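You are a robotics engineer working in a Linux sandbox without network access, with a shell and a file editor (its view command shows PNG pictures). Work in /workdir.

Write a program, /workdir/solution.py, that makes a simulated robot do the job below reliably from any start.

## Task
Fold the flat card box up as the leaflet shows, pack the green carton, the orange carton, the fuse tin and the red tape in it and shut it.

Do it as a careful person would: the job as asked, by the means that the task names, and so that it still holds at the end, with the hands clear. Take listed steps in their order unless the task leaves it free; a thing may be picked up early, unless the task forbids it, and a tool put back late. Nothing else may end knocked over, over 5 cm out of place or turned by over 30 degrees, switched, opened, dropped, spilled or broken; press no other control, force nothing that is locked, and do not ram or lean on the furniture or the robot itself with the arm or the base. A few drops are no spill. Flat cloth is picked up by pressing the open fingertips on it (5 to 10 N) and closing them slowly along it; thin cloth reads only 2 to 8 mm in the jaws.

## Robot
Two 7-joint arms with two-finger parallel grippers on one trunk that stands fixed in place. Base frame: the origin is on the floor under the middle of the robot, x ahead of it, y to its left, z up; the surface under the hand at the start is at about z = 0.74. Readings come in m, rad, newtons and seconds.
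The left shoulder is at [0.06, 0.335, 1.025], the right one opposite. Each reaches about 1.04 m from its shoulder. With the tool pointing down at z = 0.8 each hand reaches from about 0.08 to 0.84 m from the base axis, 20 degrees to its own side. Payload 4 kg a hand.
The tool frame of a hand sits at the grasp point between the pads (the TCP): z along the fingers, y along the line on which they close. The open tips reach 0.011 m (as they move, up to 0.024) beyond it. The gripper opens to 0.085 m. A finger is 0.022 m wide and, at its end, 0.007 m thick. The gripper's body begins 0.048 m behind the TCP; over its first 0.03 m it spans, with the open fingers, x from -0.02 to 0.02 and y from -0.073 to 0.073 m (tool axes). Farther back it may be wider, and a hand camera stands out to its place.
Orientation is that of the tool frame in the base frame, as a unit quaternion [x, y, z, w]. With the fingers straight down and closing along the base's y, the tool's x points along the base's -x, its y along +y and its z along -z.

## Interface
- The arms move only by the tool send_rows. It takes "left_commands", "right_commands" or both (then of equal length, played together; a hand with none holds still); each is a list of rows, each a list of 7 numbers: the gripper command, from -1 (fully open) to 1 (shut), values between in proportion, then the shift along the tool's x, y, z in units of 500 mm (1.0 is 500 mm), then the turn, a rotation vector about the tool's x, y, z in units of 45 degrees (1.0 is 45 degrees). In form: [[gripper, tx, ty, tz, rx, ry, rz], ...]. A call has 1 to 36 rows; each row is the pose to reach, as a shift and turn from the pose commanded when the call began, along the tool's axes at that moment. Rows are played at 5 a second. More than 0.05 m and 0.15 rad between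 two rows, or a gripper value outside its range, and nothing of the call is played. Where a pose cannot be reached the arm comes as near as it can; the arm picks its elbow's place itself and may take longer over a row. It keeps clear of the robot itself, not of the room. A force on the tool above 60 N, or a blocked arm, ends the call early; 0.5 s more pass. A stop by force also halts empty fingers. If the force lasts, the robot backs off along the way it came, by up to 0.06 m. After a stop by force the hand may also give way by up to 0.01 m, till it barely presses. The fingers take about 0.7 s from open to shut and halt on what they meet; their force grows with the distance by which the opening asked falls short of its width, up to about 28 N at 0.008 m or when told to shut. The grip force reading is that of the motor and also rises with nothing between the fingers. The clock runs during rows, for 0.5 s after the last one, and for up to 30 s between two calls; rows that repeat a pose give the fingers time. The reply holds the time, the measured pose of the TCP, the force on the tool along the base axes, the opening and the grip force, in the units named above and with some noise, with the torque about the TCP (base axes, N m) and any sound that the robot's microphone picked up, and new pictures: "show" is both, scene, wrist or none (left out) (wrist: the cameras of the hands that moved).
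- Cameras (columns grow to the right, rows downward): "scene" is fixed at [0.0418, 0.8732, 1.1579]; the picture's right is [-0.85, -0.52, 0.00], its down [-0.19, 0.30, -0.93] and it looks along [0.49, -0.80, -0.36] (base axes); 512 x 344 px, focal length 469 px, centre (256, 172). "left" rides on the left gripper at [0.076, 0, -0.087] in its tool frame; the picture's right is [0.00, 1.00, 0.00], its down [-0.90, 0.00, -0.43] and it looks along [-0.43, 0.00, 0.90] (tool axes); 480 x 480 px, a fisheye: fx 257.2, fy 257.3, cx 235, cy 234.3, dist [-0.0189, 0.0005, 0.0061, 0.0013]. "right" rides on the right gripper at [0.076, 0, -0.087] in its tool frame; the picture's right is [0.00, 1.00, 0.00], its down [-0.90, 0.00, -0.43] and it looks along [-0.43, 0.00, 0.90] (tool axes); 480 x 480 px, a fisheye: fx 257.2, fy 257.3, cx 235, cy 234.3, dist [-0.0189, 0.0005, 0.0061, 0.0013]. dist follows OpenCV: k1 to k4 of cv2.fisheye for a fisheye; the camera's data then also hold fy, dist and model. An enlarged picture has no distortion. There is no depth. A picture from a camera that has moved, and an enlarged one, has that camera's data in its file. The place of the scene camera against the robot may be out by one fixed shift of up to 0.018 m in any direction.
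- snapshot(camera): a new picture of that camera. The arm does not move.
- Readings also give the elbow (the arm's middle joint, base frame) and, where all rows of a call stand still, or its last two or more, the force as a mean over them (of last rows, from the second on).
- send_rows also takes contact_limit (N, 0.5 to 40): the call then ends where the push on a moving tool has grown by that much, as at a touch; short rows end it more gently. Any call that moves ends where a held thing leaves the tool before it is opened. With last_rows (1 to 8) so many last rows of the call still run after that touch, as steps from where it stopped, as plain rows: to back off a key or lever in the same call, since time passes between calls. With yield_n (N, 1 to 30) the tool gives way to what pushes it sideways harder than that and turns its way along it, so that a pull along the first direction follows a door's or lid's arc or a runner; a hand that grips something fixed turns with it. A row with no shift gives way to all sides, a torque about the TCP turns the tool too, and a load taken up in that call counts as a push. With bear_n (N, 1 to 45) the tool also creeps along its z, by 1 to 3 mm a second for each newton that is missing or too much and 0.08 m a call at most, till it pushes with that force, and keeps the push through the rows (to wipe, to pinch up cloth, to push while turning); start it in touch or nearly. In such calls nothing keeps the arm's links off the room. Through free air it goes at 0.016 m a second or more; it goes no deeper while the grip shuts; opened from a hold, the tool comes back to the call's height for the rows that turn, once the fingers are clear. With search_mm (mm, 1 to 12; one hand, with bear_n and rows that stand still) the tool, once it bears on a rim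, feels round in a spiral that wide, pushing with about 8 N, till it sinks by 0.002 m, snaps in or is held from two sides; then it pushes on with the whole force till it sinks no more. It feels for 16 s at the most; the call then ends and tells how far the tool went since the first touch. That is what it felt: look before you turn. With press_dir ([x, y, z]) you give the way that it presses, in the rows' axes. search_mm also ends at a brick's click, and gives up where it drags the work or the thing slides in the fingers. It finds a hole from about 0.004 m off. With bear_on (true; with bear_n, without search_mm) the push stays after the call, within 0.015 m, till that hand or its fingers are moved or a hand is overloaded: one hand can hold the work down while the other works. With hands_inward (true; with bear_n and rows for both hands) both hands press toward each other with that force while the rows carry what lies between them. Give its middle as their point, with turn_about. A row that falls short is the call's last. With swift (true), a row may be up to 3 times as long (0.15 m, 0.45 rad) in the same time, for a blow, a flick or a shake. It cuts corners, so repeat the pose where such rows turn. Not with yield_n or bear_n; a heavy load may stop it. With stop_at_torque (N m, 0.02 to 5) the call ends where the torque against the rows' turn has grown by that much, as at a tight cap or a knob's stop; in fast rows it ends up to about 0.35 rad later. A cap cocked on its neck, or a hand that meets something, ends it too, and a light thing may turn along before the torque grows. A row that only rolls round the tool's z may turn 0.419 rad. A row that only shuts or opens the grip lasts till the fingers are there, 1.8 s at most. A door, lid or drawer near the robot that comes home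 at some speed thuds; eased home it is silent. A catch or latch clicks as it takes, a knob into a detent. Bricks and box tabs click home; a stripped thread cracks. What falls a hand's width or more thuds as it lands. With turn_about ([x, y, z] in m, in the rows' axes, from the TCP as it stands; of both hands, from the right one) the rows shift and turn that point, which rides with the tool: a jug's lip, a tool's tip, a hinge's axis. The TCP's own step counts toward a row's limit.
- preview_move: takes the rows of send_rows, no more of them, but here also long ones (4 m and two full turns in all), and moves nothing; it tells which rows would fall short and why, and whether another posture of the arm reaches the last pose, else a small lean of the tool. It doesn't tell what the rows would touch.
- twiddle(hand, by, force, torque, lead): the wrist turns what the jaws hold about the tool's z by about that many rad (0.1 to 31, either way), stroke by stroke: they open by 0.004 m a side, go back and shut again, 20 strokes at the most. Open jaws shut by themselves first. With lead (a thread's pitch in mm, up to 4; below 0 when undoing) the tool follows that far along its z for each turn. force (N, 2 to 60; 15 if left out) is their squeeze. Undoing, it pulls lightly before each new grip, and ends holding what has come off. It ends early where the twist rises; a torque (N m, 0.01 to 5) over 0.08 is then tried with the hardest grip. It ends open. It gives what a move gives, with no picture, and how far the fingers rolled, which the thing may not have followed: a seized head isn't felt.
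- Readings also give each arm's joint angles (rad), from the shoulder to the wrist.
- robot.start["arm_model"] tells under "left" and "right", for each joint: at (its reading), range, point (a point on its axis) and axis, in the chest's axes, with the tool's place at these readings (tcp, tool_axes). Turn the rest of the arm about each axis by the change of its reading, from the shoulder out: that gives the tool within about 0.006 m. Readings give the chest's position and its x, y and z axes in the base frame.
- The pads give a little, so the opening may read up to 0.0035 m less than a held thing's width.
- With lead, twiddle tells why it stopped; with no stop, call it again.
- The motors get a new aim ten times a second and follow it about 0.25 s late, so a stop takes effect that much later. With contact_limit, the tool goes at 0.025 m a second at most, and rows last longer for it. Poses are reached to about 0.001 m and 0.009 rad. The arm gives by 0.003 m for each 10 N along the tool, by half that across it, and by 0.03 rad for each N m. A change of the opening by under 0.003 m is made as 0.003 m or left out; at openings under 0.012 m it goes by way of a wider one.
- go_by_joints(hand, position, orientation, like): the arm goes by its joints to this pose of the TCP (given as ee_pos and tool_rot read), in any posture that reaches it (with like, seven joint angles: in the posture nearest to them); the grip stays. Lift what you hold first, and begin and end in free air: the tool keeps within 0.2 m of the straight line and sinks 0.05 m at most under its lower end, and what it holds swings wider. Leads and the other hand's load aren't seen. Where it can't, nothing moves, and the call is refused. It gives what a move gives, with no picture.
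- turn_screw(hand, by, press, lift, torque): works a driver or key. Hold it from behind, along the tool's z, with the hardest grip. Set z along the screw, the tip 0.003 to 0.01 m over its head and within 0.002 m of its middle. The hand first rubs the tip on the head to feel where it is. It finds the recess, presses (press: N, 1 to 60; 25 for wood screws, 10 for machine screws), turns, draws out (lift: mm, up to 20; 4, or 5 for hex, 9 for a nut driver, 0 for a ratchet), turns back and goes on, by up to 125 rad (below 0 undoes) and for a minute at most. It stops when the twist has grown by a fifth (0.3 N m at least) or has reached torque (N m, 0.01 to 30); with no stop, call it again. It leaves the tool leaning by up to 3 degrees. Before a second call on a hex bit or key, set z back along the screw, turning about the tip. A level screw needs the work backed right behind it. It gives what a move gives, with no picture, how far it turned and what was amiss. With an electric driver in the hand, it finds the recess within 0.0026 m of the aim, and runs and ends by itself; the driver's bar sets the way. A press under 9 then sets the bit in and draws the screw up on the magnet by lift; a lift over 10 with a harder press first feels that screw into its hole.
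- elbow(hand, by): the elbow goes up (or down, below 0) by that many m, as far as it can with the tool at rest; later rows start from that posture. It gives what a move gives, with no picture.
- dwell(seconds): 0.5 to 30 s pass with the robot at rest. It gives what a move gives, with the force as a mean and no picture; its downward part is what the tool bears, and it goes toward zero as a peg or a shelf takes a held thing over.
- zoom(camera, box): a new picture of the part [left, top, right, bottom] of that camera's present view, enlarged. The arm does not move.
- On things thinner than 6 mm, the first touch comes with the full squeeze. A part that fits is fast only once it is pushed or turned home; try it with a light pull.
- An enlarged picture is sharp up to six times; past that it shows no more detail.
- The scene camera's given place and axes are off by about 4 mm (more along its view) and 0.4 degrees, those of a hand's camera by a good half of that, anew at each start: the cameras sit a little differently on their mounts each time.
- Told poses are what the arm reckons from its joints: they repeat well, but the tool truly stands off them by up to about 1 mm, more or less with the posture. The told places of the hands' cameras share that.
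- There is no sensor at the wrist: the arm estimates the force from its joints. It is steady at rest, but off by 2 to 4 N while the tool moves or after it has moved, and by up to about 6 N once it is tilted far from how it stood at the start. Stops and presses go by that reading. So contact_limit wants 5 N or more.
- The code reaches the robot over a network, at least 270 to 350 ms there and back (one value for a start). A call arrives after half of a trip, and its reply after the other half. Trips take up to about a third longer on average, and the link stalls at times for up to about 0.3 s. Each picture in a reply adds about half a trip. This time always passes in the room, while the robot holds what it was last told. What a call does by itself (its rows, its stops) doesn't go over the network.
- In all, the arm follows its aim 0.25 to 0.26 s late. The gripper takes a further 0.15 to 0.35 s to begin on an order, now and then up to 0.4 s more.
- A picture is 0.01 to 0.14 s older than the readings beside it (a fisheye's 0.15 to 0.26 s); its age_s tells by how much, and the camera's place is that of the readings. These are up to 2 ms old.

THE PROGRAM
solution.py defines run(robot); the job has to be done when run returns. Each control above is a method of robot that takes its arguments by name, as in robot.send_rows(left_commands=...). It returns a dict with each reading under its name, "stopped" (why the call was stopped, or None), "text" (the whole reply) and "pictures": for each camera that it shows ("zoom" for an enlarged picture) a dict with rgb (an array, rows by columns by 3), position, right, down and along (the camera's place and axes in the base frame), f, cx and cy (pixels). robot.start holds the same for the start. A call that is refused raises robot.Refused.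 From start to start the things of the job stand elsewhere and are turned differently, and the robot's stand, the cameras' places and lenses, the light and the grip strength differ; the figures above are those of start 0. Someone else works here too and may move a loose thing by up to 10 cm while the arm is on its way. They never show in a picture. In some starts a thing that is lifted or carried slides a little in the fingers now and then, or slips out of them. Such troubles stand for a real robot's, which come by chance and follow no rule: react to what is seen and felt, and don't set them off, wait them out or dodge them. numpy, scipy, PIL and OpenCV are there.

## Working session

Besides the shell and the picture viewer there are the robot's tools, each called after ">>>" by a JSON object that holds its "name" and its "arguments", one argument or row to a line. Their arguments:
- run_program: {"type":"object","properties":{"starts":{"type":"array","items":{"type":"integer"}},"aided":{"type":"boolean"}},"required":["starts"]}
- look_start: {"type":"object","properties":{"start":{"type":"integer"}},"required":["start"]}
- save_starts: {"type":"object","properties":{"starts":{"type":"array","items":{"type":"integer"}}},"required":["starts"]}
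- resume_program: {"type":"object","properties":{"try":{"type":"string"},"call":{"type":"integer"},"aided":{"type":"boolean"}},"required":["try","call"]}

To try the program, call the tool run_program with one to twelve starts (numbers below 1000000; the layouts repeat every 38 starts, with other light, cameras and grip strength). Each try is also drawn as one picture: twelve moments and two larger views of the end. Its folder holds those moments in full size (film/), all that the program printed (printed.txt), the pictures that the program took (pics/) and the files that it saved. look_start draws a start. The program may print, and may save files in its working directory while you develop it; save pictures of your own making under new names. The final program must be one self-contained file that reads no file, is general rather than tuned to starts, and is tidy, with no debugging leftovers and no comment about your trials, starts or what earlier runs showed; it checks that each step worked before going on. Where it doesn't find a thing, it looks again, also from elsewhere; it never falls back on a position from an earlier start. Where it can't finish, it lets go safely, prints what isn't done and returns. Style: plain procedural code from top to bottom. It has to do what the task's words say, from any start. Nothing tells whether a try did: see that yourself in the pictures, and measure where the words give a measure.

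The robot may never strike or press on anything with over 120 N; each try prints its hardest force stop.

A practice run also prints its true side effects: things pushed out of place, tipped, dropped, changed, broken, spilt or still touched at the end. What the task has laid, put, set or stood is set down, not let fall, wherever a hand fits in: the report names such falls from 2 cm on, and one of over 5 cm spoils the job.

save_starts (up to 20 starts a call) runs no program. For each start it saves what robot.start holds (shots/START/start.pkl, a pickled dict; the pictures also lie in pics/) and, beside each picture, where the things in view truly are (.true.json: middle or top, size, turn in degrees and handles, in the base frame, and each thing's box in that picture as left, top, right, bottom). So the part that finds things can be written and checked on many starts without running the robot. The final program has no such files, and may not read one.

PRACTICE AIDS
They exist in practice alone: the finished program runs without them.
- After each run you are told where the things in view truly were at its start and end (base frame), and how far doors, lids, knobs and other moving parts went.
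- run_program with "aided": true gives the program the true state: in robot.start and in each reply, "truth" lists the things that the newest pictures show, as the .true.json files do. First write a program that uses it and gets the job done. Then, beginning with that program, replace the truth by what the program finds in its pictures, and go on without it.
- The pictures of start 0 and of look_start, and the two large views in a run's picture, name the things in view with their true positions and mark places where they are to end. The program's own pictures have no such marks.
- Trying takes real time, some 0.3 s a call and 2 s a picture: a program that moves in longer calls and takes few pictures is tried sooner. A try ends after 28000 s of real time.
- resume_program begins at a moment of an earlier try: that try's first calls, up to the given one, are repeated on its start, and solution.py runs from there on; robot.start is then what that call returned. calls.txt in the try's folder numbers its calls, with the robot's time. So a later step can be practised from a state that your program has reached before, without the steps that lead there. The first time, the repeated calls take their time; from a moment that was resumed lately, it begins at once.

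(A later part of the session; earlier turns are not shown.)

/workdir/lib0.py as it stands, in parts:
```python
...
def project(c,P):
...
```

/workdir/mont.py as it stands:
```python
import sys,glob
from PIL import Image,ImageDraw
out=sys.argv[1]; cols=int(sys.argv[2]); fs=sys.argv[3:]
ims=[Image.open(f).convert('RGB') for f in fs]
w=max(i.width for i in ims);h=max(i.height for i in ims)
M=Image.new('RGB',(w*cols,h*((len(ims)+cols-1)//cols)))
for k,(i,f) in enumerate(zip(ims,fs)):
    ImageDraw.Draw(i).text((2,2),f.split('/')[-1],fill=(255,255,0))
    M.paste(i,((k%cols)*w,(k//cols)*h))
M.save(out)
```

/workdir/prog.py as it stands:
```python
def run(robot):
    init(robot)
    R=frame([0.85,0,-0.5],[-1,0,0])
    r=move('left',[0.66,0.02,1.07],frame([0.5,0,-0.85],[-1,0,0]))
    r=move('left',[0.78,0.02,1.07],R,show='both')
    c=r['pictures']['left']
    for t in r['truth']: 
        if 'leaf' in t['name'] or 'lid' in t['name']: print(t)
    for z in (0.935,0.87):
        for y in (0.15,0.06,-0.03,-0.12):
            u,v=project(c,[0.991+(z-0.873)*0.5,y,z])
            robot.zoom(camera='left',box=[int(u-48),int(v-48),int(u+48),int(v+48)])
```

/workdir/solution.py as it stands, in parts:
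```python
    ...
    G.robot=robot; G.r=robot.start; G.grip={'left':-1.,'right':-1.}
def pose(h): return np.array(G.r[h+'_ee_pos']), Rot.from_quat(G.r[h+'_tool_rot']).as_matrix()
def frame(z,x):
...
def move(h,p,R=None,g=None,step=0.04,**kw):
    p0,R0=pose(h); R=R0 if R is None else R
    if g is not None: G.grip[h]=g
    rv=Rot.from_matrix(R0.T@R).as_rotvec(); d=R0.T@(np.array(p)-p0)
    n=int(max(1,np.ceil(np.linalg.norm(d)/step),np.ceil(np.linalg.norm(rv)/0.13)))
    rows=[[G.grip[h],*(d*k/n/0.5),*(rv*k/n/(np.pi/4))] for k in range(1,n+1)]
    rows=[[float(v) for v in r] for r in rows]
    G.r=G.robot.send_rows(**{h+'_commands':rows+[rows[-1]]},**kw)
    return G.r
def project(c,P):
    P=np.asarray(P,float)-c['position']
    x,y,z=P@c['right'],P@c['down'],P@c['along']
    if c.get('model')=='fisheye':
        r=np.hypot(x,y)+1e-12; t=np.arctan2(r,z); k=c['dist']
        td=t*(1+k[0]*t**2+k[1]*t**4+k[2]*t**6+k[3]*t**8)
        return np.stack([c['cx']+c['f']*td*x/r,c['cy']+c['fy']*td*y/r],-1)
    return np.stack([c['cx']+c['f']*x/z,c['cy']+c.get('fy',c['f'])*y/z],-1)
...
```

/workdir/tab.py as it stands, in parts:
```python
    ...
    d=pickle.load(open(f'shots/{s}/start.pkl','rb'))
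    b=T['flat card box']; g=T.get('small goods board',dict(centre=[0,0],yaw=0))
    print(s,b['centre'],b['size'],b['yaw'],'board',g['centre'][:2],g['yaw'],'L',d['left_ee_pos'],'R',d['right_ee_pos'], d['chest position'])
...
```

View /tmp/a.png

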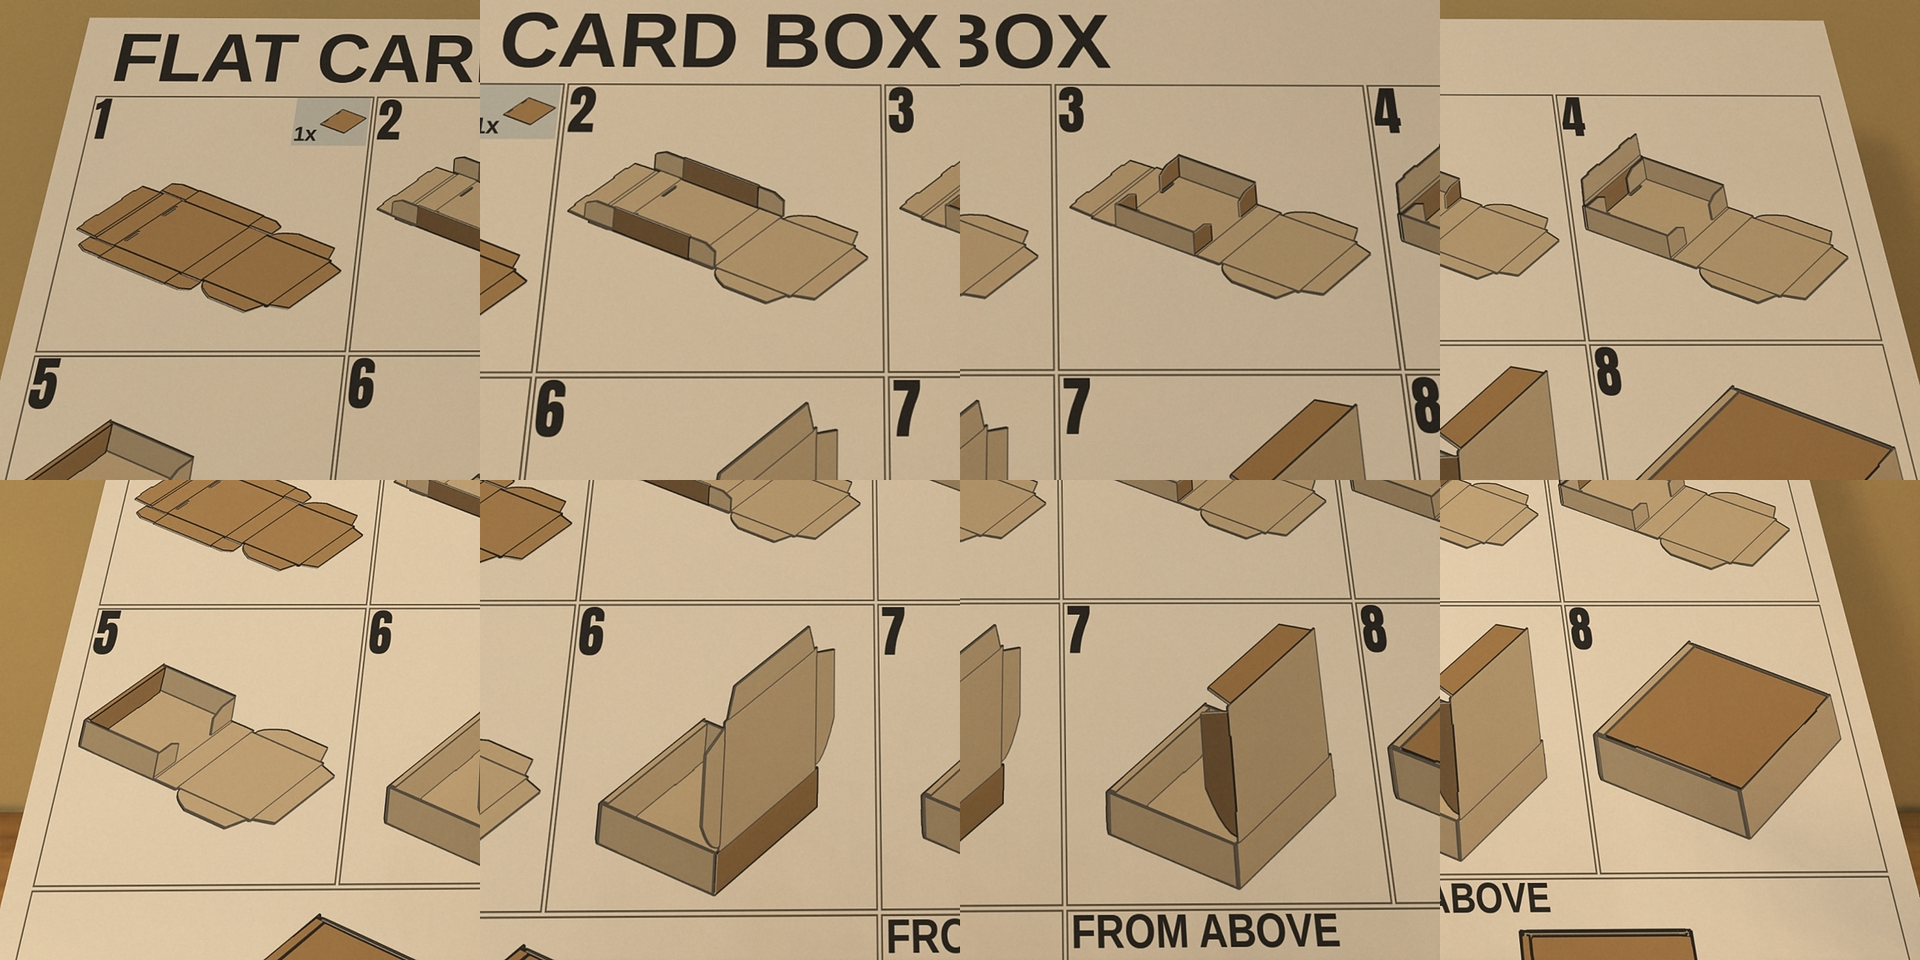

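```bash
cd /workdir; pip list 2>/dev/null | head -30; which gcc g++ cc; cat > /tmp/ortho.py <<'E'
import sys; sys.path.insert(0,'/workdir')
from lib0 import *
s=400
xs=np.arange(1.1,0.1,-1/s); ys=np.arange(0.75,-0.6,-1/s)
X,Y=np.meshgrid(xs,ys,indexing='ij')
P=np.stack([X,Y,0*X+0.74],-1)
T=[]
for st in [0,1,2,3,4,6,8,10,13,17,22,35]:
    d=pickle.load(open(f'/workdir/shots/{st}/start.pkl','rb'))
    out=np.zeros(X.shape+(3,),np.uint8)
    for k in ['scene','right','left']:
        c=d['pictures'][k]
        uv=project(c,P).astype(np.float32)
        im=cv2.remap(c['rgb'],uv[...,0],uv[...,1],cv2.INTER_LINEAR)
        ok=(uv>2).all(-1)&(uv[...,0]<c['rgb'].shape[1]-2)&(uv[...,1]<(265 if k!='scene' else 342))
        if k=='left': ok&=Y>-0.15
        if k=='right': ok&=Y<-0.1
        out[ok]=im[ok]
    for x in np.arange(0.2,1.1,0.2): cv2.line(out,(0,int((1.1-x)*s)),(540,int((1.1-x)*s)),(0,0,255))
    for y in np.arange(-0.4,0.7,0.2): cv2.line(out,(int((0.75-y)*s),0),(int((0.75-y)*s),400),(0,0,255) if abs(y)>0.01 else (255,0,0))
    cv2.putText(out,str(st),(5,20),0,0.7,(255,255,255),2)
    T.append(out)
Image.fromarray(np.vstack([np.hstack(T[i:i+3]) for i in range(0,12,3)])).save('/tmp/a.png')
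E
python3 /tmp/ortho.py
```

```text
which: no gcc in (/usr/local/sbin:/usr/local/bin:/usr/sbin:/usr/bin:/sbin:/bin)
which: no g++ in (/usr/local/sbin:/usr/local/bin:/usr/sbin:/usr/bin:/sbin:/bin)
which: no cc in (/usr/local/sbin:/usr/local/bin:/usr/sbin:/usr/bin:/sbin:/bin)
```

View /tmp/a.png

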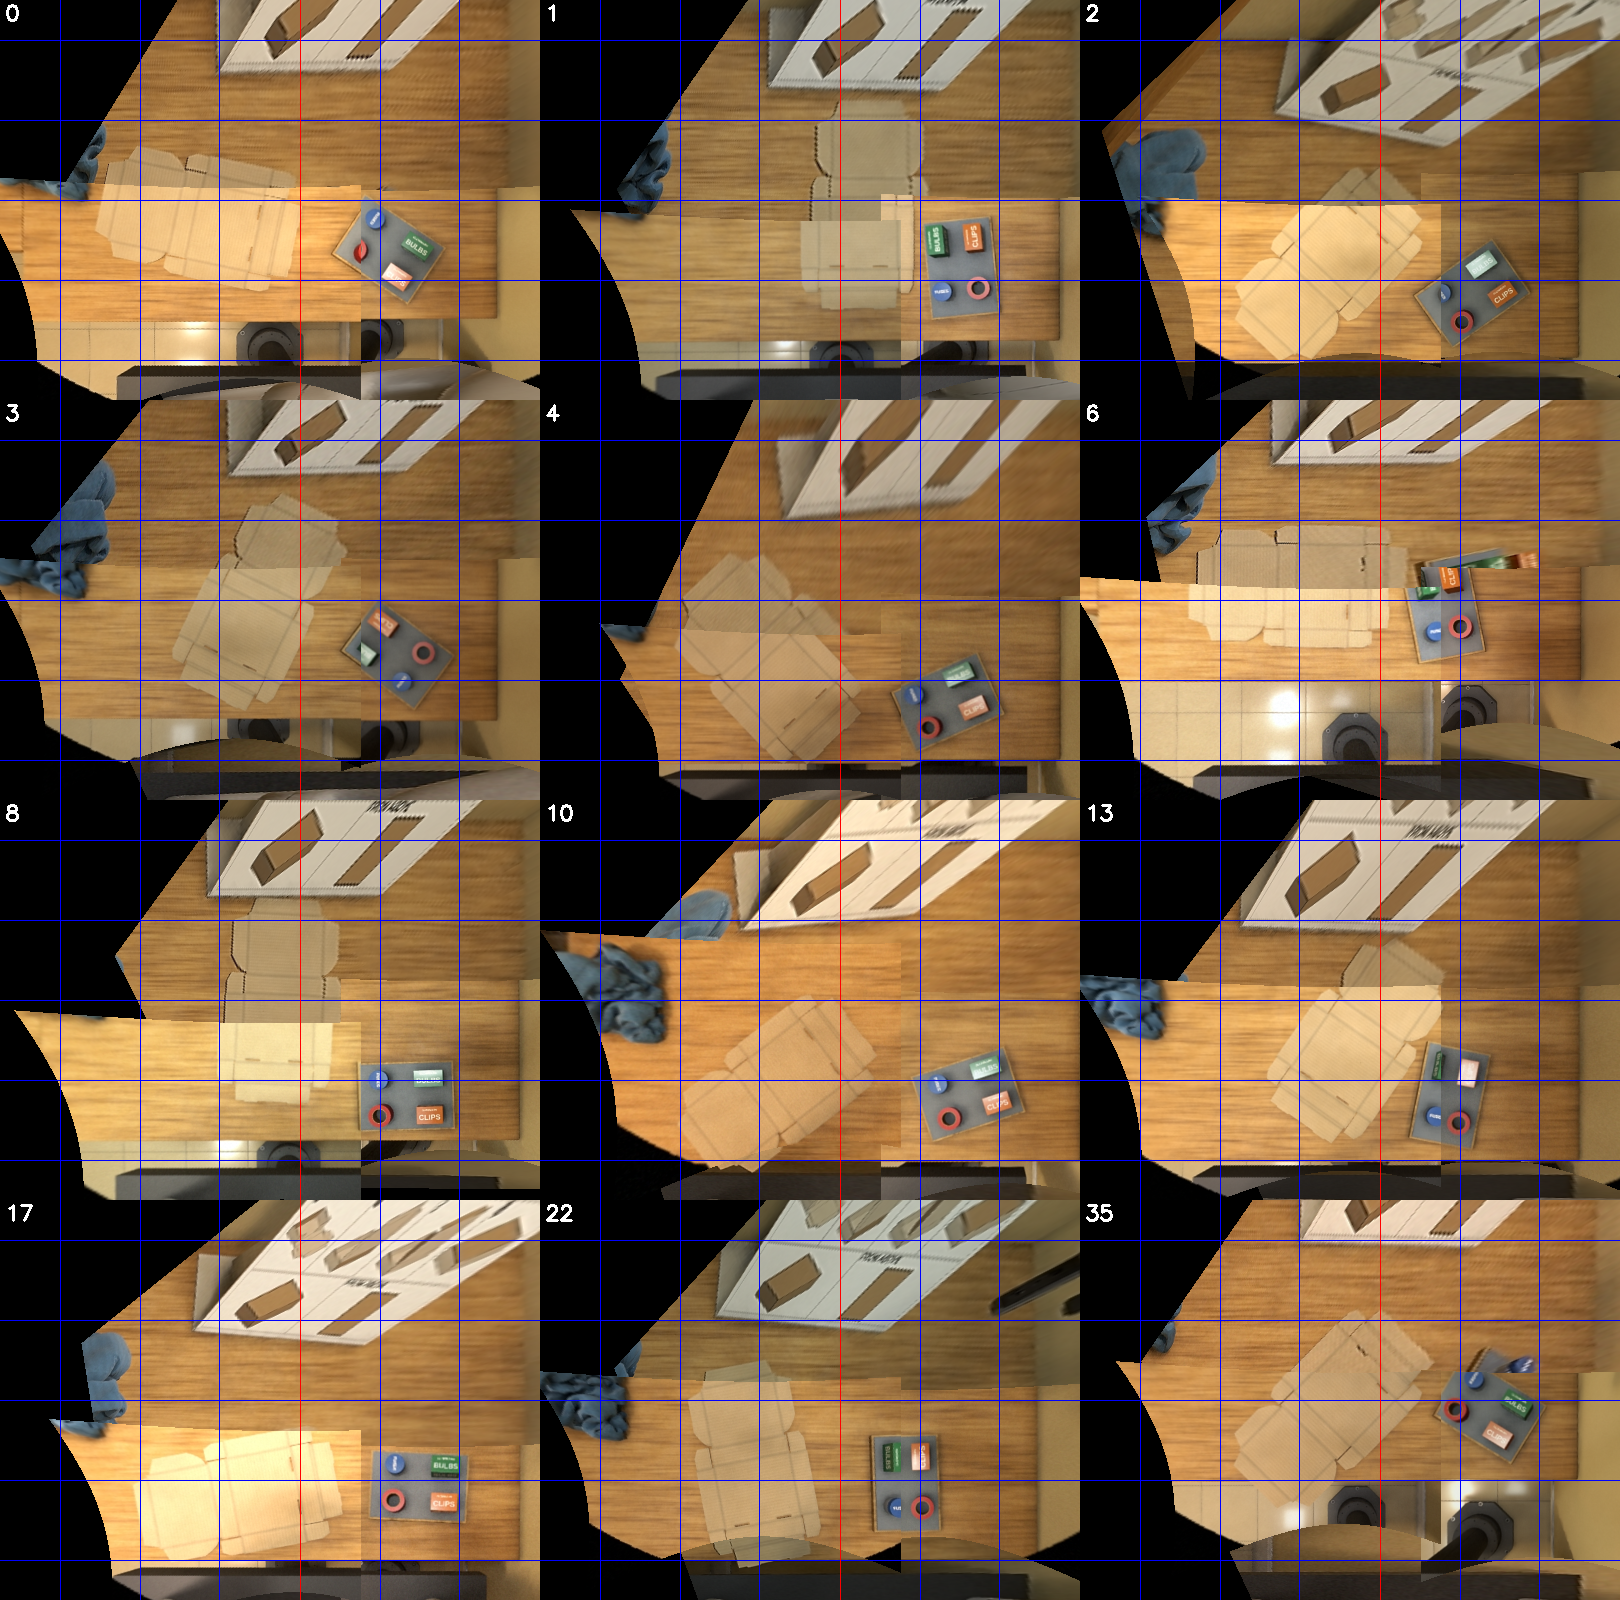

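```bash
cd /workdir; cat > lib1.py <<'E'
import numpy as np, cv2, pickle
from scipy.spatial.transform import Rotation as Rot
from PIL import Image
class S: pass
G=S()
HANDS=('left','right')
LOG=[]
def log(*a):
    s=' '.join(str(np.round(x,4)) if isinstance(x,(np.ndarray,float)) else str(x) for x in a)
    open('log.txt','a').write(s+'\n')
def measured(h): return np.array(G.r[h+'_ee_pos']), Rot.from_quat(G.r[h+'_tool_rot']).as_matrix()
def init(robot,grip=None):
    G.robot=robot; G.r=robot.start
    G.grip={h:float(np.clip(1-2*G.r[h+'_width']/0.085,-1,1)) for h in HANDS}
    for h in HANDS:
        if G.grip[h]>0.93: G.grip[h]=1.
    G.cmd={h:measured(h) for h in HANDS}
def unit(v): v=np.array(v,float); return v/np.linalg.norm(v)
def frame(z,x):
    z=unit(z); x=np.array(x,float); x=unit(x-z*(x@z))
    return np.column_stack([x,np.cross(z,x),z])
def rot(axis,deg): return Rot.from_rotvec(unit(axis)*np.radians(deg)).as_matrix()
def between(a,b,t):
    return a[0]+(b[0]-a[0])*t, a[1]@Rot.from_rotvec(Rot.from_matrix(a[1].T@b[1]).as_rotvec()*t).as_matrix()
def play(paths,step=0.04,turn=0.13,hold=0,**kw):
    """paths: hand -> list of (p,R[,grip]); equal lengths"""
    hs=list(paths); n=len(paths[hs[0]])
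    seq={h:[] for h in hs}; cur={h:G.cmd[h] for h in hs}; g={h:G.grip[h] for h in hs}
    for i in range(n):
        m=1
        for h in hs:
            w=paths[h][i]
            m=max(m,np.ceil(np.linalg.norm(w[0]-cur[h][0])/step-1e-6),np.ceil(Rot.from_matrix(cur[h][1].T@w[1]).magnitude()/turn-1e-6))
        for h in hs:
            w=paths[h][i]; w=(np.array(w[0],float),)+tuple(w[1:])
            if len(w)>2: g[h]=w[2]
            seq[h]+=[(*between(cur[h],w,k/m),g[h]) for k in range(1,int(m)+1)]; cur[h]=w[:2]
    for h in hs: seq[h]+=[seq[h][-1]]*hold
    N=len(seq[hs[0]]); show=kw.pop('show',None)
    for i in range(0,N,36):
        args={}
        for h in hs:
            p0,R0=G.cmd[h]
            args[h+'_commands']=[[float(v) for v in (gg,*(R0.T@(p-p0)/0.5),*(Rot.from_matrix(R0.T@R).as_rotvec()/(np.pi/4)))] for p,R,gg in seq[h][i:i+36]]
        if show and i+36>=N: args['show']=show
        G.r=G.robot.send_rows(**args,**kw)
        for h in hs:
            w=seq[h][min(i+36,N)-1]; G.cmd[h]=w[:2]; G.grip[h]=w[2]
        if G.r['stopped'] or 'bear_n' in kw:
            for h in hs: G.cmd[h]=measured(h)
        extra=[l for l in G.r['text'].split('\n') if not l.startswith(('left_','right_','chest','clock')) and 'joints allow' not in l]
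        if extra: log('   >',' | '.join(extra)[:400])
        if G.r['stopped']: log('   stopped',G.r['stopped']); break
    return G.r
def move(h,p,R=None,g=None,**kw):
    R=G.cmd[h][1] if R is None else R
    return play({h:[(np.array(p,float),R,G.grip[h] if g is None else g)]},**kw)
def state(tag,h):
    p,R=measured(h)
    log(tag,h,'t=%.1f'%G.r['clock'],'p',p,'err mm',np.round((p-G.cmd[h][0])*1e3,1),'deg %.1f'%np.degrees(Rot.from_matrix(R.T@G.cmd[h][1]).magnitude()),'F',G.r[h+'_ft_force'],'w',G.r[h+'_width'])
def truth(r=None): return {t['name'].replace('flat card box ',''):t for t in (r or G.r).get('truth',[])}
def angles(tag='',r=None):
    T=truth(r); b=T.get('flat card box',{})
    log(tag,b.get('centre'),b.get('yaw'),b.get('tilt'),{k:t['now'] for k,t in T.items() if 'now' in t and abs(t['now'])>0.4})
def project(c,P):
    P=np.asarray(P,float)-c['position']
    x,y,z=P@c['right'],P@c['down'],P@c['along']
    if c.get('model')=='fisheye':
        r=np.hypot(x,y)+1e-12; t=np.arctan2(r,z); k=c['dist']
        td=t*(1+k[0]*t**2+k[1]*t**4+k[2]*t**6+k[3]*t**8)
        return np.stack([c['cx']+c['f']*td*x/r,c['cy']+c['fy']*td*y/r],-1)
    return np.stack([c['cx']+c['f']*x/z,c['cy']+c.get('fy',c['f'])*y/z],-1)
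def zoom_at(cam,c,P,half):
    u,v=project(c,P); H,W=c['rgb'].shape[:2]; hv=half*H/W
    u=np.clip(u,half,W-half); v=np.clip(v,hv,H-hv)
    return G.robot.zoom(camera=cam,box=[int(u-half),int(v-hv),int(u+half),int(v+hv)])
def true_frame(r=None):
    T=truth(r)
    piv=[np.array(T[k]['pivot']) for k in ('left side','right side','front wall','back wall')]
    ex=unit(piv[1]-piv[0]); e2=unit(piv[3]-piv[2]); ex=unit(ex+np.array([e2[1],-e2[0],0])); ex[2]=0
    o=np.mean(piv,0); o[2]=0.74
    return o,np.column_stack([ex,[-ex[1],ex[0],0],[0,0,1]])
E
cat > prog.py <<'E'
def run(robot):
    init(robot)
    sc=robot.start['pictures']['scene']
    o,B=true_frame(); log(o,B[:,0])
    W=lambda x,y,z: o+B@np.array([x,y,z])
    D=frame([0,0,-1],-B[:,1])
    Rr=rot(B[:,1],25)@D   # right hand leans to the right
    log(Rr[:,2])
    TIP=0.024
    play({'left':[(W(-0.19,0,0.08),D,1.)],'right':[(W(0.03,0,0.03)-Rr[:,2]*TIP,Rr,1.)]},hold=2)
    state('above','left'); state('above','right')
    move('left',W(-0.19,0,0.035),hold=2);state('low','left')
    move('left',W(-0.19,0,0.015),step=0.002,contact_limit=6); state('touch','left')
    move('left',G.cmd['left'][0],hold=3); state('touch','left')
    p=G.cmd['left'][0].copy()
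    for dz in (0.0005,0.001,0.0015,0.002,0.003):
        move('left',p+[0,0,dz],hold=3); state('up','left')
    move('right',W(0.03,0,0.008)-Rr[:,2]*TIP,hold=1)
    move('right',G.cmd['right'][0],hold=8,bear_n=12,bear_on=True,press_dir=list(Rr.T@[0,0,-1]),show='both'); state('hold','right')
    angles()
    zoom_at('scene',sc,W(-0.1,0,0.03),70)
E
cat lib1.py prog.py > solution.py
```

```text
(no output)
```

>>> {"name": "run_program", "arguments": {
  "starts": [8],
  "aided": true
}}

```text
start 8: the program ran to its end; ended at 23 s after 12 calls; force stops 0; side effects: spares is still touched; picture: runs/006_start8/film.png
truly, at the start (base frame, m): flat card box middle [0.524, 0.063, 0.741], turned -93.0 degrees; green carton middle [0.407, -0.323, 0.765], turned -88.0 degrees; flat card box inside top [0.525, 0.063, 0.743], turned -93.0 degrees; orange carton middle [0.323, -0.325, 0.763], turned -88.0 degrees; fuse tin middle [0.404, -0.206, 0.761], turned -178.0 degrees; red tape middle [0.32, -0.208, 0.76], turned -178.0 degrees; flat card box inner wall middle [0.368, 0.07, 0.741], turned to 0.0 degrees (shut 90.0, open 0.0); flat card box wall top middle [0.393, 0.069, 0.741], turned to -0.0 degrees (shut 90.0, open 0.0); flat card box front wall middle [0.419, 0.068, 0.741], turned to -0.0 degrees (shut 90.0, open 0.0); flat card box right front ear middle [0.411, -0.051, 0.741], turned to -0.0 degrees (shut 90.0, open 0.0); small goods board middle [0.363, -0.262, 0.745], turned -178.0 degrees; flat card box left front ear middle [0.422, 0.187, 0.741], turned to -0.0 degrees (shut 90.0, open 0.0); flat card box right side middle [0.518, -0.056, 0.741], turned to 0.0 degrees (shut 90.0, open 0.0); flat card box left side middle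 [0.529, 0.182, 0.741], turned to 0.0 degrees (shut 90.0, open 0.0); flat card box back wall middle [0.628, 0.058, 0.741], turned to -0.0 degrees (shut 90.0, open 0.0); flat card box right back ear middle [0.622, -0.06, 0.741], turned to 0.0 degrees (shut 90.0, open 0.0)
truly, at the end (base frame, m): flat card box middle [0.524, 0.063, 0.741], turned -93.0 degrees; green carton middle [0.407, -0.323, 0.765], turned -88.0 degrees; flat card box inside top [0.525, 0.063, 0.743], turned -93.0 degrees; orange carton middle [0.323, -0.325, 0.763], turned -88.0 degrees; fuse tin middle [0.404, -0.206, 0.761], turned -178.0 degrees; red tape middle [0.32, -0.208, 0.76], turned -178.0 degrees; flat card box left side middle [0.529, 0.182, 0.741], turned to 0.0 degrees (shut 90.0, open 0.0); flat card box right side middle [0.518, -0.056, 0.741], turned to 0.0 degrees (shut 90.0, open 0.0); flat card box front wall middle [0.419, 0.068, 0.742], turned to 0.0 degrees (shut 90.0, open 0.0); flat card box back wall middle [0.628, 0.058, 0.741], turned to 0.0 degrees (shut 90.0, open 0.0); flat card box left back ear middle [0.633, 0.177, 0.741], turned to 0.0 degrees (shut 90.0, open 0.0); flat card box left front ear middle [0.422, 0.187, 0.742], turned to 0.0 degrees (shut 90.0, open 0.0); flat card box right back ear middle [0.622, -0.06, 0.741], turned to 0.0 degrees (shut 90.0, open 0.0); flat card box right front ear middle [0.412, -0.051, 0.742], turned to 0.0 degrees (shut 90.0, open 0.0); flat card box wall top middle [0.394, 0.069, 0.742], turned to -0.0 degrees (shut 90.0, open 0.0); flat card box inner wall middle [0.368, 0.07, 0.742], turned to -0.0 degrees (shut 90.0, open 0.0)
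truly, parts that move: flat card box inner wall turns from 90 (shut) to 0 (open) degrees: 0 at the start, 0 to 0 on the way, -0 at the end; flat card box wall top turns from 90 (shut) to 0 (open) degrees: -0 at the start, -0 to -0 on the way, -0 at the end; flat card box front wall turns from 90 (shut) to 0 (open) degrees: -0 at the start, -0 to -0 on the way, 0 at the end; flat card box right front ear turns from 90 (shut) to 0 (open) degrees: -0 at the start, -0 to -0 on the way, 0 at the end; flat card box left front ear turns from 90 (shut) to 0 (open) degrees: -0 at the start, -0 to -0 on the way, 0 at the end; flat card box right side turns from 90 (shut) to 0 (open) degrees: 0 at the start, 0 to 0 on the way, 0 at the end; flat card box left side turns from 90 (shut) to 0 (open) degrees: 0 at the start, 0 to 0 on the way, 0 at the end; flat card box back wall turns from 90 (shut) to 0 (open) degrees: -0 at the start, -0 to -0 on the way, 0 at the end
```

```bash
cd /workdir; cat > last.sh <<'E'
#!/bin/bash
ls -d /workdir/runs/* | sort -t/ -k4 -n | tail -${1:-1}
E
chmod +x last.sh; d=$(./last.sh); cat $d/log.txt $d/calls.txt; python3 mont.py /tmp/a.png 3 $(ls $d/pics/*.png | tail -3)
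```

```text
[0.5235 0.063  0.74  ] [-0.0479 -0.9989  0.    ]
[ 0.0203  0.4221 -0.9063]
above left t=3.5 p [0.5327 0.2521 0.8198] err mm [ 0.1 -0.7 -0.2] deg 0.2 F [1.8, -0.9, 0.0] w 0.0
above right t=3.5 p [0.5214 0.0229 0.7912] err mm [-0.2 -0.  -0.6] deg 0.2 F [1.1, -0.6, 0.5] w 0.0
low left t=5.2 p [0.5321 0.2525 0.7753] err mm [-0.5 -0.3  0.3] deg 0.2 F [-0.2, 0.1, -0.5] w 0.0
   > stopped in row 9 (left hand): the force on the tool changed by as much as was asked; the commanded pose now lies on the row's line, as far along as the tool got
   stopped stopped in row 9 (left hand): the force on the tool changed by as much as was asked; the commanded pose now lies on the row's line, as far along as the tool got
touch left t=7.8 p [0.5322 0.2525 0.7641] err mm [0. 0. 0.] deg 0.0 F [2.7, 0.7, 0.7] w 0.0
touch left t=9.5 p [0.5323 0.2526 0.7641] err mm [0.1 0.1 0. ] deg 0.1 F [3.0, 0.8, 0.0] w 0.0
up left t=11.1 p [0.5323 0.2525 0.7641] err mm [ 0.1  0.  -0.5] deg 0.1 F [3.0, 0.7, -0.1] w 0.0
up left t=12.8 p [0.5325 0.2526 0.7648] err mm [ 0.3  0.1 -0.3] deg 0.1 F [2.2, 0.4, -0.6] w 0.0
up left t=14.4 p [0.5325 0.2526 0.7648] err mm [ 0.3  0.1 -0.8] deg 0.1 F [2.2, 0.5, -0.6] w 0.0
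up left t=16.1 p [0.5324 0.2525 0.7658] err mm [ 0.2  0.  -0.3] deg 0.1 F [1.7, -0.1, 0.4] w 0.0
up left t=17.8 p [0.5324 0.2524 0.7668] err mm [ 0.2 -0.1 -0.3] deg 0.1 F [1.3, 0.5, 0.5] w 0.0
hold right t=21.7 p [0.522  0.023  0.7649] err mm [0. 0. 0.] deg 0.0 F [-2.7, -2.5, 11.9] w 0.0
 [0.524, 0.063, 0.741] -93.0 0 {}
1 3.5 s send_rows
2 5.2 s send_rows
3 7.8 s send_rows
4 9.5 s send_rows
5 11.1 s send_rows
6 12.8 s send_rows
7 14.4 s send_rows
8 16.1 s send_rows
9 17.8 s send_rows
10 19.0 s send_rows
11 21.7 s send_rows
12 22.4 s zoom
```

View /tmp/a.png

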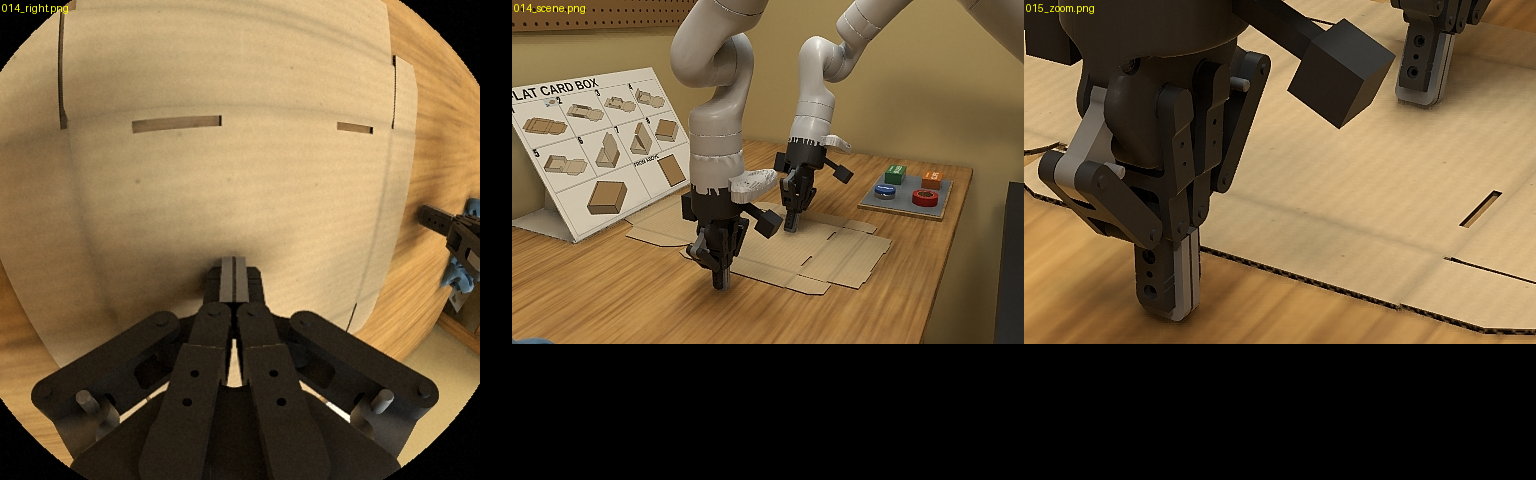

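```bash
cd /workdir; cat > prog.py <<'E'
def run(robot):
    init(robot)
    sc=robot.start['pictures']['scene']
    o,B=true_frame(); log(o,B[:,0])
    W=lambda x,y,z: o+B@np.array([x,y,z])
    D=frame([0,0,-1],-B[:,1])
    TIP=0.024
    def at(x,z): return W(x-0.007,0,z+TIP),D
    play({'left':[at(-0.146,0.0005)]},hold=2); state('near','left')
    for x in (-0.143,-0.142,-0.141,-0.140,-0.139):
        play({'left':[at(x,0.0005)]},hold=3); state('x %.3f'%x,'left'); state('   ','right')
    r=0.0425
    for a0,a1 in ((0,10),(10,30),(30,50)):
        play({'left':[at(-0.0965-r*np.cos(a),0.0005+r*np.sin(a)) for a in np.radians(np.linspace(a0,a1,6)[1:])]},hold=3,show='wrist'); state('arc %d'%a1,'left'); state('   ','right'); angles()
    zoom_at('scene',sc,W(-0.1,0,0.03),70)
    play({'left':[at(-0.16,0.03)]},hold=3,show='wrist'); angles('released')
E
cat lib1.py prog.py > solution.py
```

```text
(no output)
```

>>> {"name": "resume_program", "arguments": {
  "try": "runs/006_start8",
  "call": 11,
  "aided": true
}}

```text
start 8: the program ran to its end; ended at 42 s after 11 calls; force stops 0; side effects: spares is still touched; picture: runs/007_start8/film.png
truly, at the start (base frame, m): flat card box middle [0.524, 0.063, 0.741], turned -93.0 degrees; green carton middle [0.407, -0.323, 0.765], turned -88.0 degrees; flat card box inside top [0.525, 0.063, 0.743], turned -93.0 degrees; orange carton middle [0.323, -0.325, 0.763], turned -88.0 degrees; fuse tin middle [0.404, -0.206, 0.761], turned -178.0 degrees; red tape middle [0.32, -0.208, 0.76], turned -178.0 degrees; flat card box inner wall middle [0.368, 0.07, 0.741], turned to 0.0 degrees (shut 90.0, open 0.0); flat card box wall top middle [0.393, 0.069, 0.741], turned to -0.0 degrees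 (shut 90.0, open 0.0); flat card box front wall middle [0.419, 0.068, 0.741], turned to -0.0 degrees (shut 90.0, open 0.0); flat card box right front ear middle [0.411, -0.051, 0.741], turned to -0.0 degrees (shut 90.0, open 0.0); small goods board middle [0.363, -0.262, 0.745], turned -178.0 degrees; flat card box left front ear middle [0.422, 0.187, 0.741], turned to -0.0 degrees (shut 90.0, open 0.0); flat card box right side middle [0.518, -0.056, 0.741], turned to 0.0 degrees (shut 90.0, open 0.0); flat card box left side middle [0.529, 0.182, 0.741], turned to 0.0 degrees (shut 90.0, open 0.0); flat card box back wall middle [0.628, 0.058, 0.741], turned to -0.0 degrees (shut 90.0, open 0.0); flat card box right back ear middle [0.622, -0.06, 0.741], turned to 0.0 degrees (shut 90.0, open 0.0)
truly, at the end (base frame, m): flat card box middle [0.524, 0.063, 0.741], turned -93.0 degrees; green carton middle [0.407, -0.323, 0.765], turned -88.0 degrees; flat card box inside top [0.526, 0.063, 0.743], turned -93.0 degrees; orange carton middle [0.323, -0.325, 0.763], turned -88.0 degrees; fuse tin middle [0.404, -0.206, 0.761], turned -178.0 degrees; red tape middle [0.32, -0.208, 0.76], turned -178.0 degrees; flat card box left side middle [0.529, 0.182, 0.742], turned to 1.0 degrees (shut 90.0, open 0.0); flat card box right side middle [0.519, -0.056, 0.741], turned to 0.0 degrees (shut 90.0, open 0.0); flat card box front wall middle [0.42, 0.068, 0.742], turned to 0.0 degrees (shut 90.0, open 0.0); flat card box back wall middle [0.628, 0.059, 0.741], turned to 0.0 degrees (shut 90.0, open 0.0); flat card box left back ear middle [0.633, 0.178, 0.742], turned to 0.0 degrees (shut 90.0, open 0.0); flat card box left front ear middle [0.423, 0.187, 0.742], turned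 to 0.0 degrees (shut 90.0, open 0.0); flat card box right back ear middle [0.622, -0.06, 0.741], turned to 0.0 degrees (shut 90.0, open 0.0); flat card box right front ear middle [0.412, -0.051, 0.742], turned to 0.0 degrees (shut 90.0, open 0.0); flat card box wall top middle [0.394, 0.069, 0.742], turned to -0.0 degrees (shut 90.0, open 0.0); flat card box inner wall middle [0.369, 0.07, 0.742], turned to -0.0 degrees (shut 90.0, open 0.0)
truly, parts that move: flat card box inner wall turns from 90 (shut) to 0 (open) degrees: 0 at the start, 0 to 0 on the way, -0 at the end; flat card box wall top turns from 90 (shut) to 0 (open) degrees: -0 at the start, -0 to -0 on the way, -0 at the end; flat card box front wall turns from 90 (shut) to 0 (open) degrees: -0 at the start, -0 to -0 on the way, 0 at the end; flat card box right front ear turns from 90 (shut) to 0 (open) degrees: -0 at the start, -0 to -0 on the way, 0 at the end; flat card box left front ear turns from 90 (shut) to 0 (open) degrees: -0 at the start, -0 to -0 on the way, 0 at the end; flat card box right side turns from 90 (shut) to 0 (open) degrees: 0 at the start, 0 to 0 on the way, 0 at the end; flat card box left side turns from 90 (shut) to 0 (open) degrees: 0 at the start, 0 to 1 on the way, 1 at the end; flat card box back wall turns from 90 (shut) to 0 (open) degrees: -0 at the start, -0 to -0 on the way, 0 at the end
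```

```bash
cd /workdir; d=$(./last.sh); cat $d/log.txt; python3 mont.py /tmp/a.png 3 $(ls $d/pics/*.png | tail -5)
```

```text
[0.5235 0.0632 0.74  ] [-0.0478 -0.9989  0.    ]
near left t=23.5 p [0.5309 0.2161 0.764 ] err mm [ 0.1  0.  -0.5] deg 0.3 F [1.3, -0.6, -2.1] w 0.0
x -0.143 left t=25.1 p [0.5303 0.2132 0.7647] err mm [-0.4  0.1  0.2] deg 0.3 F [1.4, 0.8, -1.3] w 0.0
    right t=25.1 p [0.5218 0.0229 0.7651] err mm [0.1 0.1 0. ] deg 0.1 F [-2.5, -2.3, 11.9] w 0.0
x -0.142 left t=26.8 p [0.5304 0.2123 0.7643] err mm [-0.2  0.2 -0.2] deg 0.3 F [1.3, 1.1, -0.5] w 0.0
    right t=26.8 p [0.5218 0.0229 0.7651] err mm [0.1 0.1 0. ] deg 0.2 F [-2.3, -2.3, 11.9] w 0.0
x -0.141 left t=28.4 p [0.5307 0.2112 0.7642] err mm [ 0.1  0.1 -0.3] deg 0.3 F [1.7, 1.0, 0.0] w 0.0
    right t=28.4 p [0.5219 0.023  0.7651] err mm [0.2 0.2 0. ] deg 0.2 F [-2.3, -2.2, 11.7] w 0.0
x -0.140 left t=30.1 p [0.5303 0.2103 0.7643] err mm [-0.2  0.2 -0.2] deg 0.4 F [3.0, 2.8, -0.7] w 0.0
    right t=30.1 p [0.5219 0.023  0.7651] err mm [0.2 0.2 0. ] deg 0.2 F [-2.3, -2.1, 11.8] w 0.0
x -0.139 left t=31.7 p [0.5303 0.2102 0.7643] err mm [-0.2  1.1 -0.2] deg 0.4 F [2.1, 4.0, -0.2] w 0.0
    right t=31.7 p [0.5219 0.023  0.7651] err mm [0.2 0.2 0. ] deg 0.2 F [-2.2, -2.1, 11.8] w 0.0
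arc 10 left t=34.2 p [0.5303 0.2082 0.7714] err mm [-0.1 -0.2 -0.5] deg 0.3 F [2.6, 0.1, -0.7] w 0.0
    right t=34.2 p [0.522  0.023  0.7651] err mm [0.3 0.2 0. ] deg 0.2 F [-2.1, -2.0, 11.7] w 0.0
 [0.524, 0.063, 0.741] -93.0 0 {'left side': 1.0}
arc 30 left t=36.8 p [0.5299 0.2037 0.7857] err mm [-0.3  0.3 -0. ] deg 0.3 F [1.1, 0.0, -2.1] w 0.0
    right t=36.8 p [0.522  0.0231 0.7651] err mm [0.3 0.3 0. ] deg 0.2 F [-2.0, -1.9, 11.6] w 0.0
 [0.524, 0.063, 0.741] -93.0 0 {'left side': 1.0}
arc 50 left t=39.5 p [0.5297 0.1938 0.7969] err mm [-0.1 -0.1 -0.2] deg 0.3 F [2.1, 0.2, 1.2] w 0.0
    right t=39.5 p [0.5221 0.0231 0.7651] err mm [0.4 0.3 0. ] deg 0.2 F [-1.9, -1.9, 11.5] w 0.0
 [0.524, 0.063, 0.741] -93.0 0 {'left side': 1.0}
released [0.524, 0.063, 0.741] -93.0 0 {'left side': 1.0}
```

View /tmp/a.png

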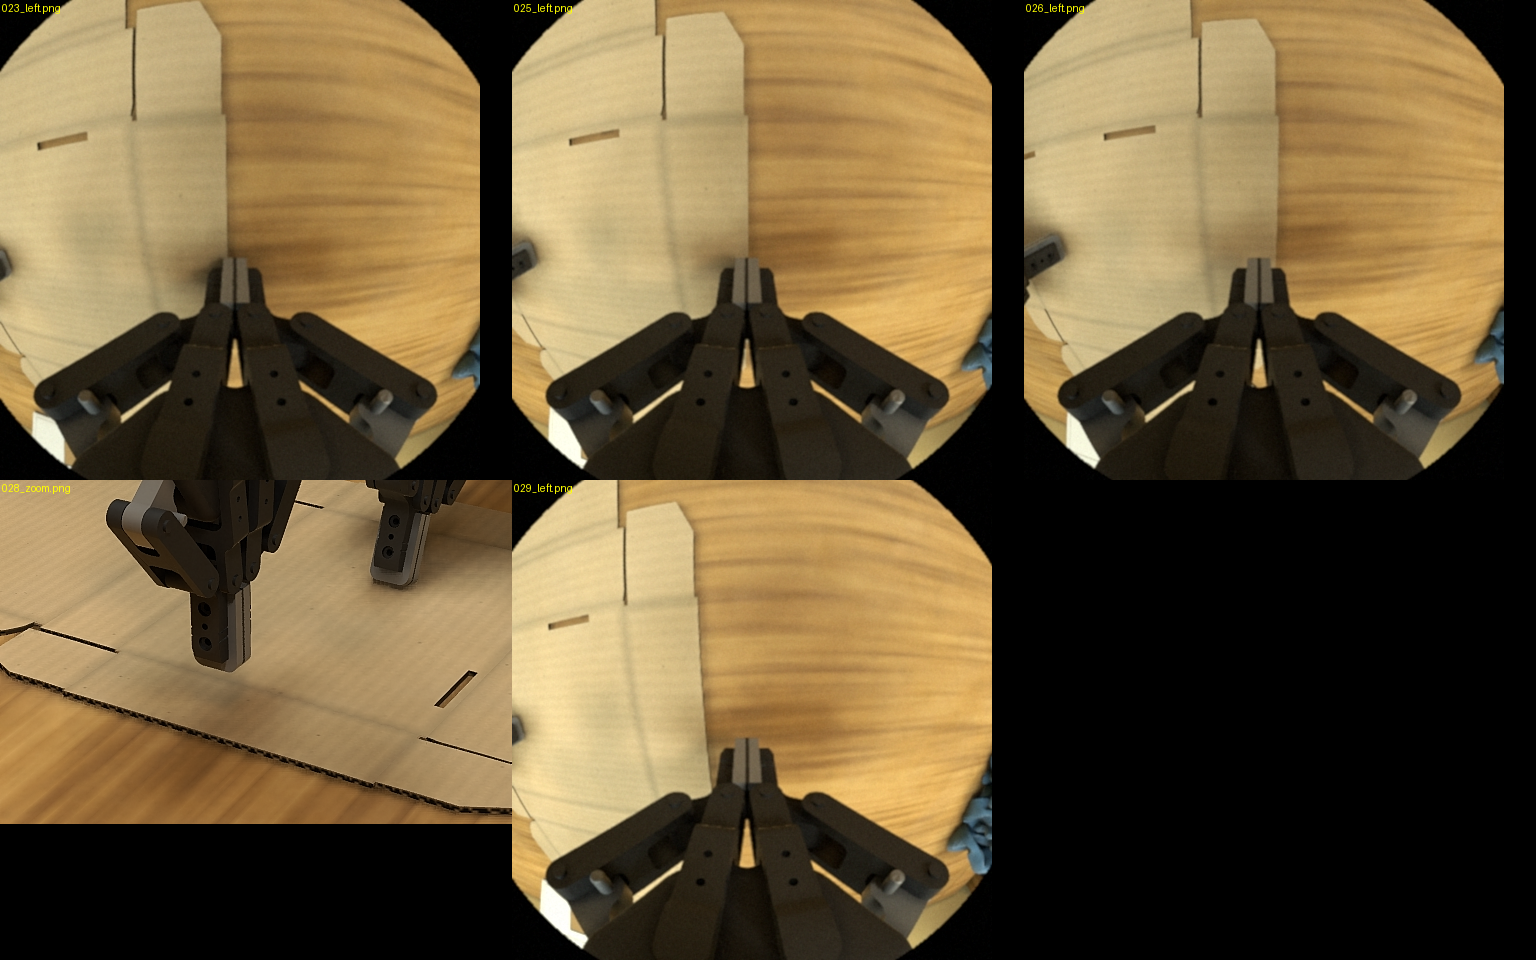

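```bash
cd /workdir; cat > prog.py <<'E'
def run(robot):
    init(robot)
    sc=robot.start['pictures']['scene']
    o,B=true_frame(); log(o,B[:,0])
    W=lambda x,y,z: o+B@np.array([x,y,z])
    D=frame([0,0,-1],-B[:,1])
    TIP=0.024
    Rr=G.cmd['right'][1]
    move('right',G.cmd['right'][0],hold=8,bear_n=25,bear_on=True,press_dir=list(Rr.T@[0,0,-1])); state('hold','right')
    def at(x,z): return W(x-0.007,0,z+TIP),D
    play({'left':[at(-0.146,0.0005)]},hold=2); state('near','left')
    for x in (-0.141,-0.139,-0.137,-0.135):
        play({'left':[at(x,0.0003)]},hold=3); state('x %.3f'%x,'left'); state('   ','right')
    r=0.0385
    for a0,a1 in ((0,3),(3,6),(6,10),(10,30),(30,50)):
        play({'left':[at(-0.0965-r*np.cos(a),0.0003+0.044*np.sin(a)) for a in np.radians(np.linspace(a0,a1,4)[1:])]},hold=3,show='wrist'); state('arc %d'%a1,'left'); state('   ','right'); angles()
        if a1<=10: zoom_at('scene',sc,W(-0.14,0,0.01),42)
    zoom_at('scene',sc,W(-0.1,0,0.03),70)
    play({'left':[at(-0.16,0.03)]},hold=3,show='wrist'); angles('released')
E
cat lib1.py prog.py > solution.py
```

```text
(no output)
```

>>> {"name": "resume_program", "arguments": {
  "try": "runs/006_start8",
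  "call": 11,
  "aided": true
}}

```text
start 8: the program ran to its end; ended at 48 s after 16 calls; force stops 0; side effects: spares is still touched; picture: runs/008_start8/film.png
truly, at the start (base frame, m): flat card box middle [0.524, 0.063, 0.741], turned -93.0 degrees; green carton middle [0.407, -0.323, 0.765], turned -88.0 degrees; flat card box inside top [0.525, 0.063, 0.743], turned -93.0 degrees; orange carton middle [0.323, -0.325, 0.763], turned -88.0 degrees; fuse tin middle [0.404, -0.206, 0.761], turned -178.0 degrees; red tape middle [0.32, -0.208, 0.76], turned -178.0 degrees; flat card box inner wall middle [0.368, 0.07, 0.741], turned to 0.0 degrees (shut 90.0, open 0.0); flat card box wall top middle [0.393, 0.069, 0.741], turned to -0.0 degrees (shut 90.0, open 0.0); flat card box front wall middle [0.419, 0.068, 0.741], turned to -0.0 degrees (shut 90.0, open 0.0); flat card box right front ear middle [0.411, -0.051, 0.741], turned to -0.0 degrees (shut 90.0, open 0.0); small goods board middle [0.363, -0.262, 0.745], turned -178.0 degrees; flat card box left front ear middle [0.422, 0.187, 0.741], turned to -0.0 degrees (shut 90.0, open 0.0); flat card box right side middle [0.518, -0.056, 0.741], turned to 0.0 degrees (shut 90.0, open 0.0); flat card box left side middle [0.529, 0.182, 0.741], turned to 0.0 degrees (shut 90.0, open 0.0); flat card box back wall middle [0.628, 0.058, 0.741], turned to -0.0 degrees (shut 90.0, open 0.0); flat card box right back ear middle [0.622, -0.06, 0.741], turned to 0.0 degrees (shut 90.0, open 0.0)
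truly, at the end (base frame, m): flat card box middle [0.525, 0.064, 0.741], turned -93.0 degrees; green carton middle [0.407, -0.323, 0.765], turned -88.0 degrees; flat card box inside top [0.527, 0.064, 0.743], turned -93.0 degrees; orange carton middle [0.323, -0.325, 0.763], turned -88.0 degrees; fuse tin middle [0.404, -0.206, 0.761], turned -178.0 degrees; red tape middle [0.32, -0.208, 0.76], turned -178.0 degrees; flat card box left side middle [0.53, 0.183, 0.742], turned to 0.1 degrees (shut 90.0, open 0.0); flat card box right side middle [0.52, -0.055, 0.742], turned to 0.0 degrees (shut 90.0, open 0.0); flat card box front wall middle [0.421, 0.068, 0.742], turned to 0.0 degrees (shut 90.0, open 0.0); flat card box back wall middle [0.629, 0.059, 0.741], turned to 0.0 degrees (shut 90.0, open 0.0); flat card box left front ear middle [0.424, 0.187, 0.742], turned to 0.0 degrees (shut 90.0, open 0.0); flat card box left back ear middle [0.634, 0.178, 0.742], turned to 0.0 degrees (shut 90.0, open 0.0); flat card box right back ear middle [0.623, -0.06, 0.742], turned to 0.0 degrees (shut 90.0, open 0.0); flat card box right front ear middle [0.413, -0.05, 0.742], turned to 0.0 degrees (shut 90.0, open 0.0); flat card box wall top middle [0.395, 0.07, 0.742], turned to -0.0 degrees (shut 90.0, open 0.0); flat card box inner wall middle [0.37, 0.071, 0.742], turned to -0.0 degrees (shut 90.0, open 0.0)
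truly, parts that move: flat card box inner wall turns from 90 (shut) to 0 (open) degrees: 0 at the start, 0 to 0 on the way, -0 at the end; flat card box wall top turns from 90 (shut) to 0 (open) degrees: -0 at the start, -0 to -0 on the way, -0 at the end; flat card box front wall turns from 90 (shut) to 0 (open) degrees: -0 at the start, -0 to -0 on the way, 0 at the end; flat card box right front ear turns from 90 (shut) to 0 (open) degrees: -0 at the start, -0 to -0 on the way, 0 at the end; flat card box left front ear turns from 90 (shut) to 0 (open) degrees: -0 at the start, -0 to -0 on the way, 0 at the end; flat card box right side turns from 90 (shut) to 0 (open) degrees: 0 at the start, 0 to 0 on the way, 0 at the end; flat card box left side turns from 90 (shut) to 0 (open) degrees: 0 at the start, 0 to 7.7 on the way, 0.1 at the end; flat card box back wall turns from 90 (shut) to 0 (open) degrees: -0 at the start, -0 to -0 on the way, 0 at the end
```

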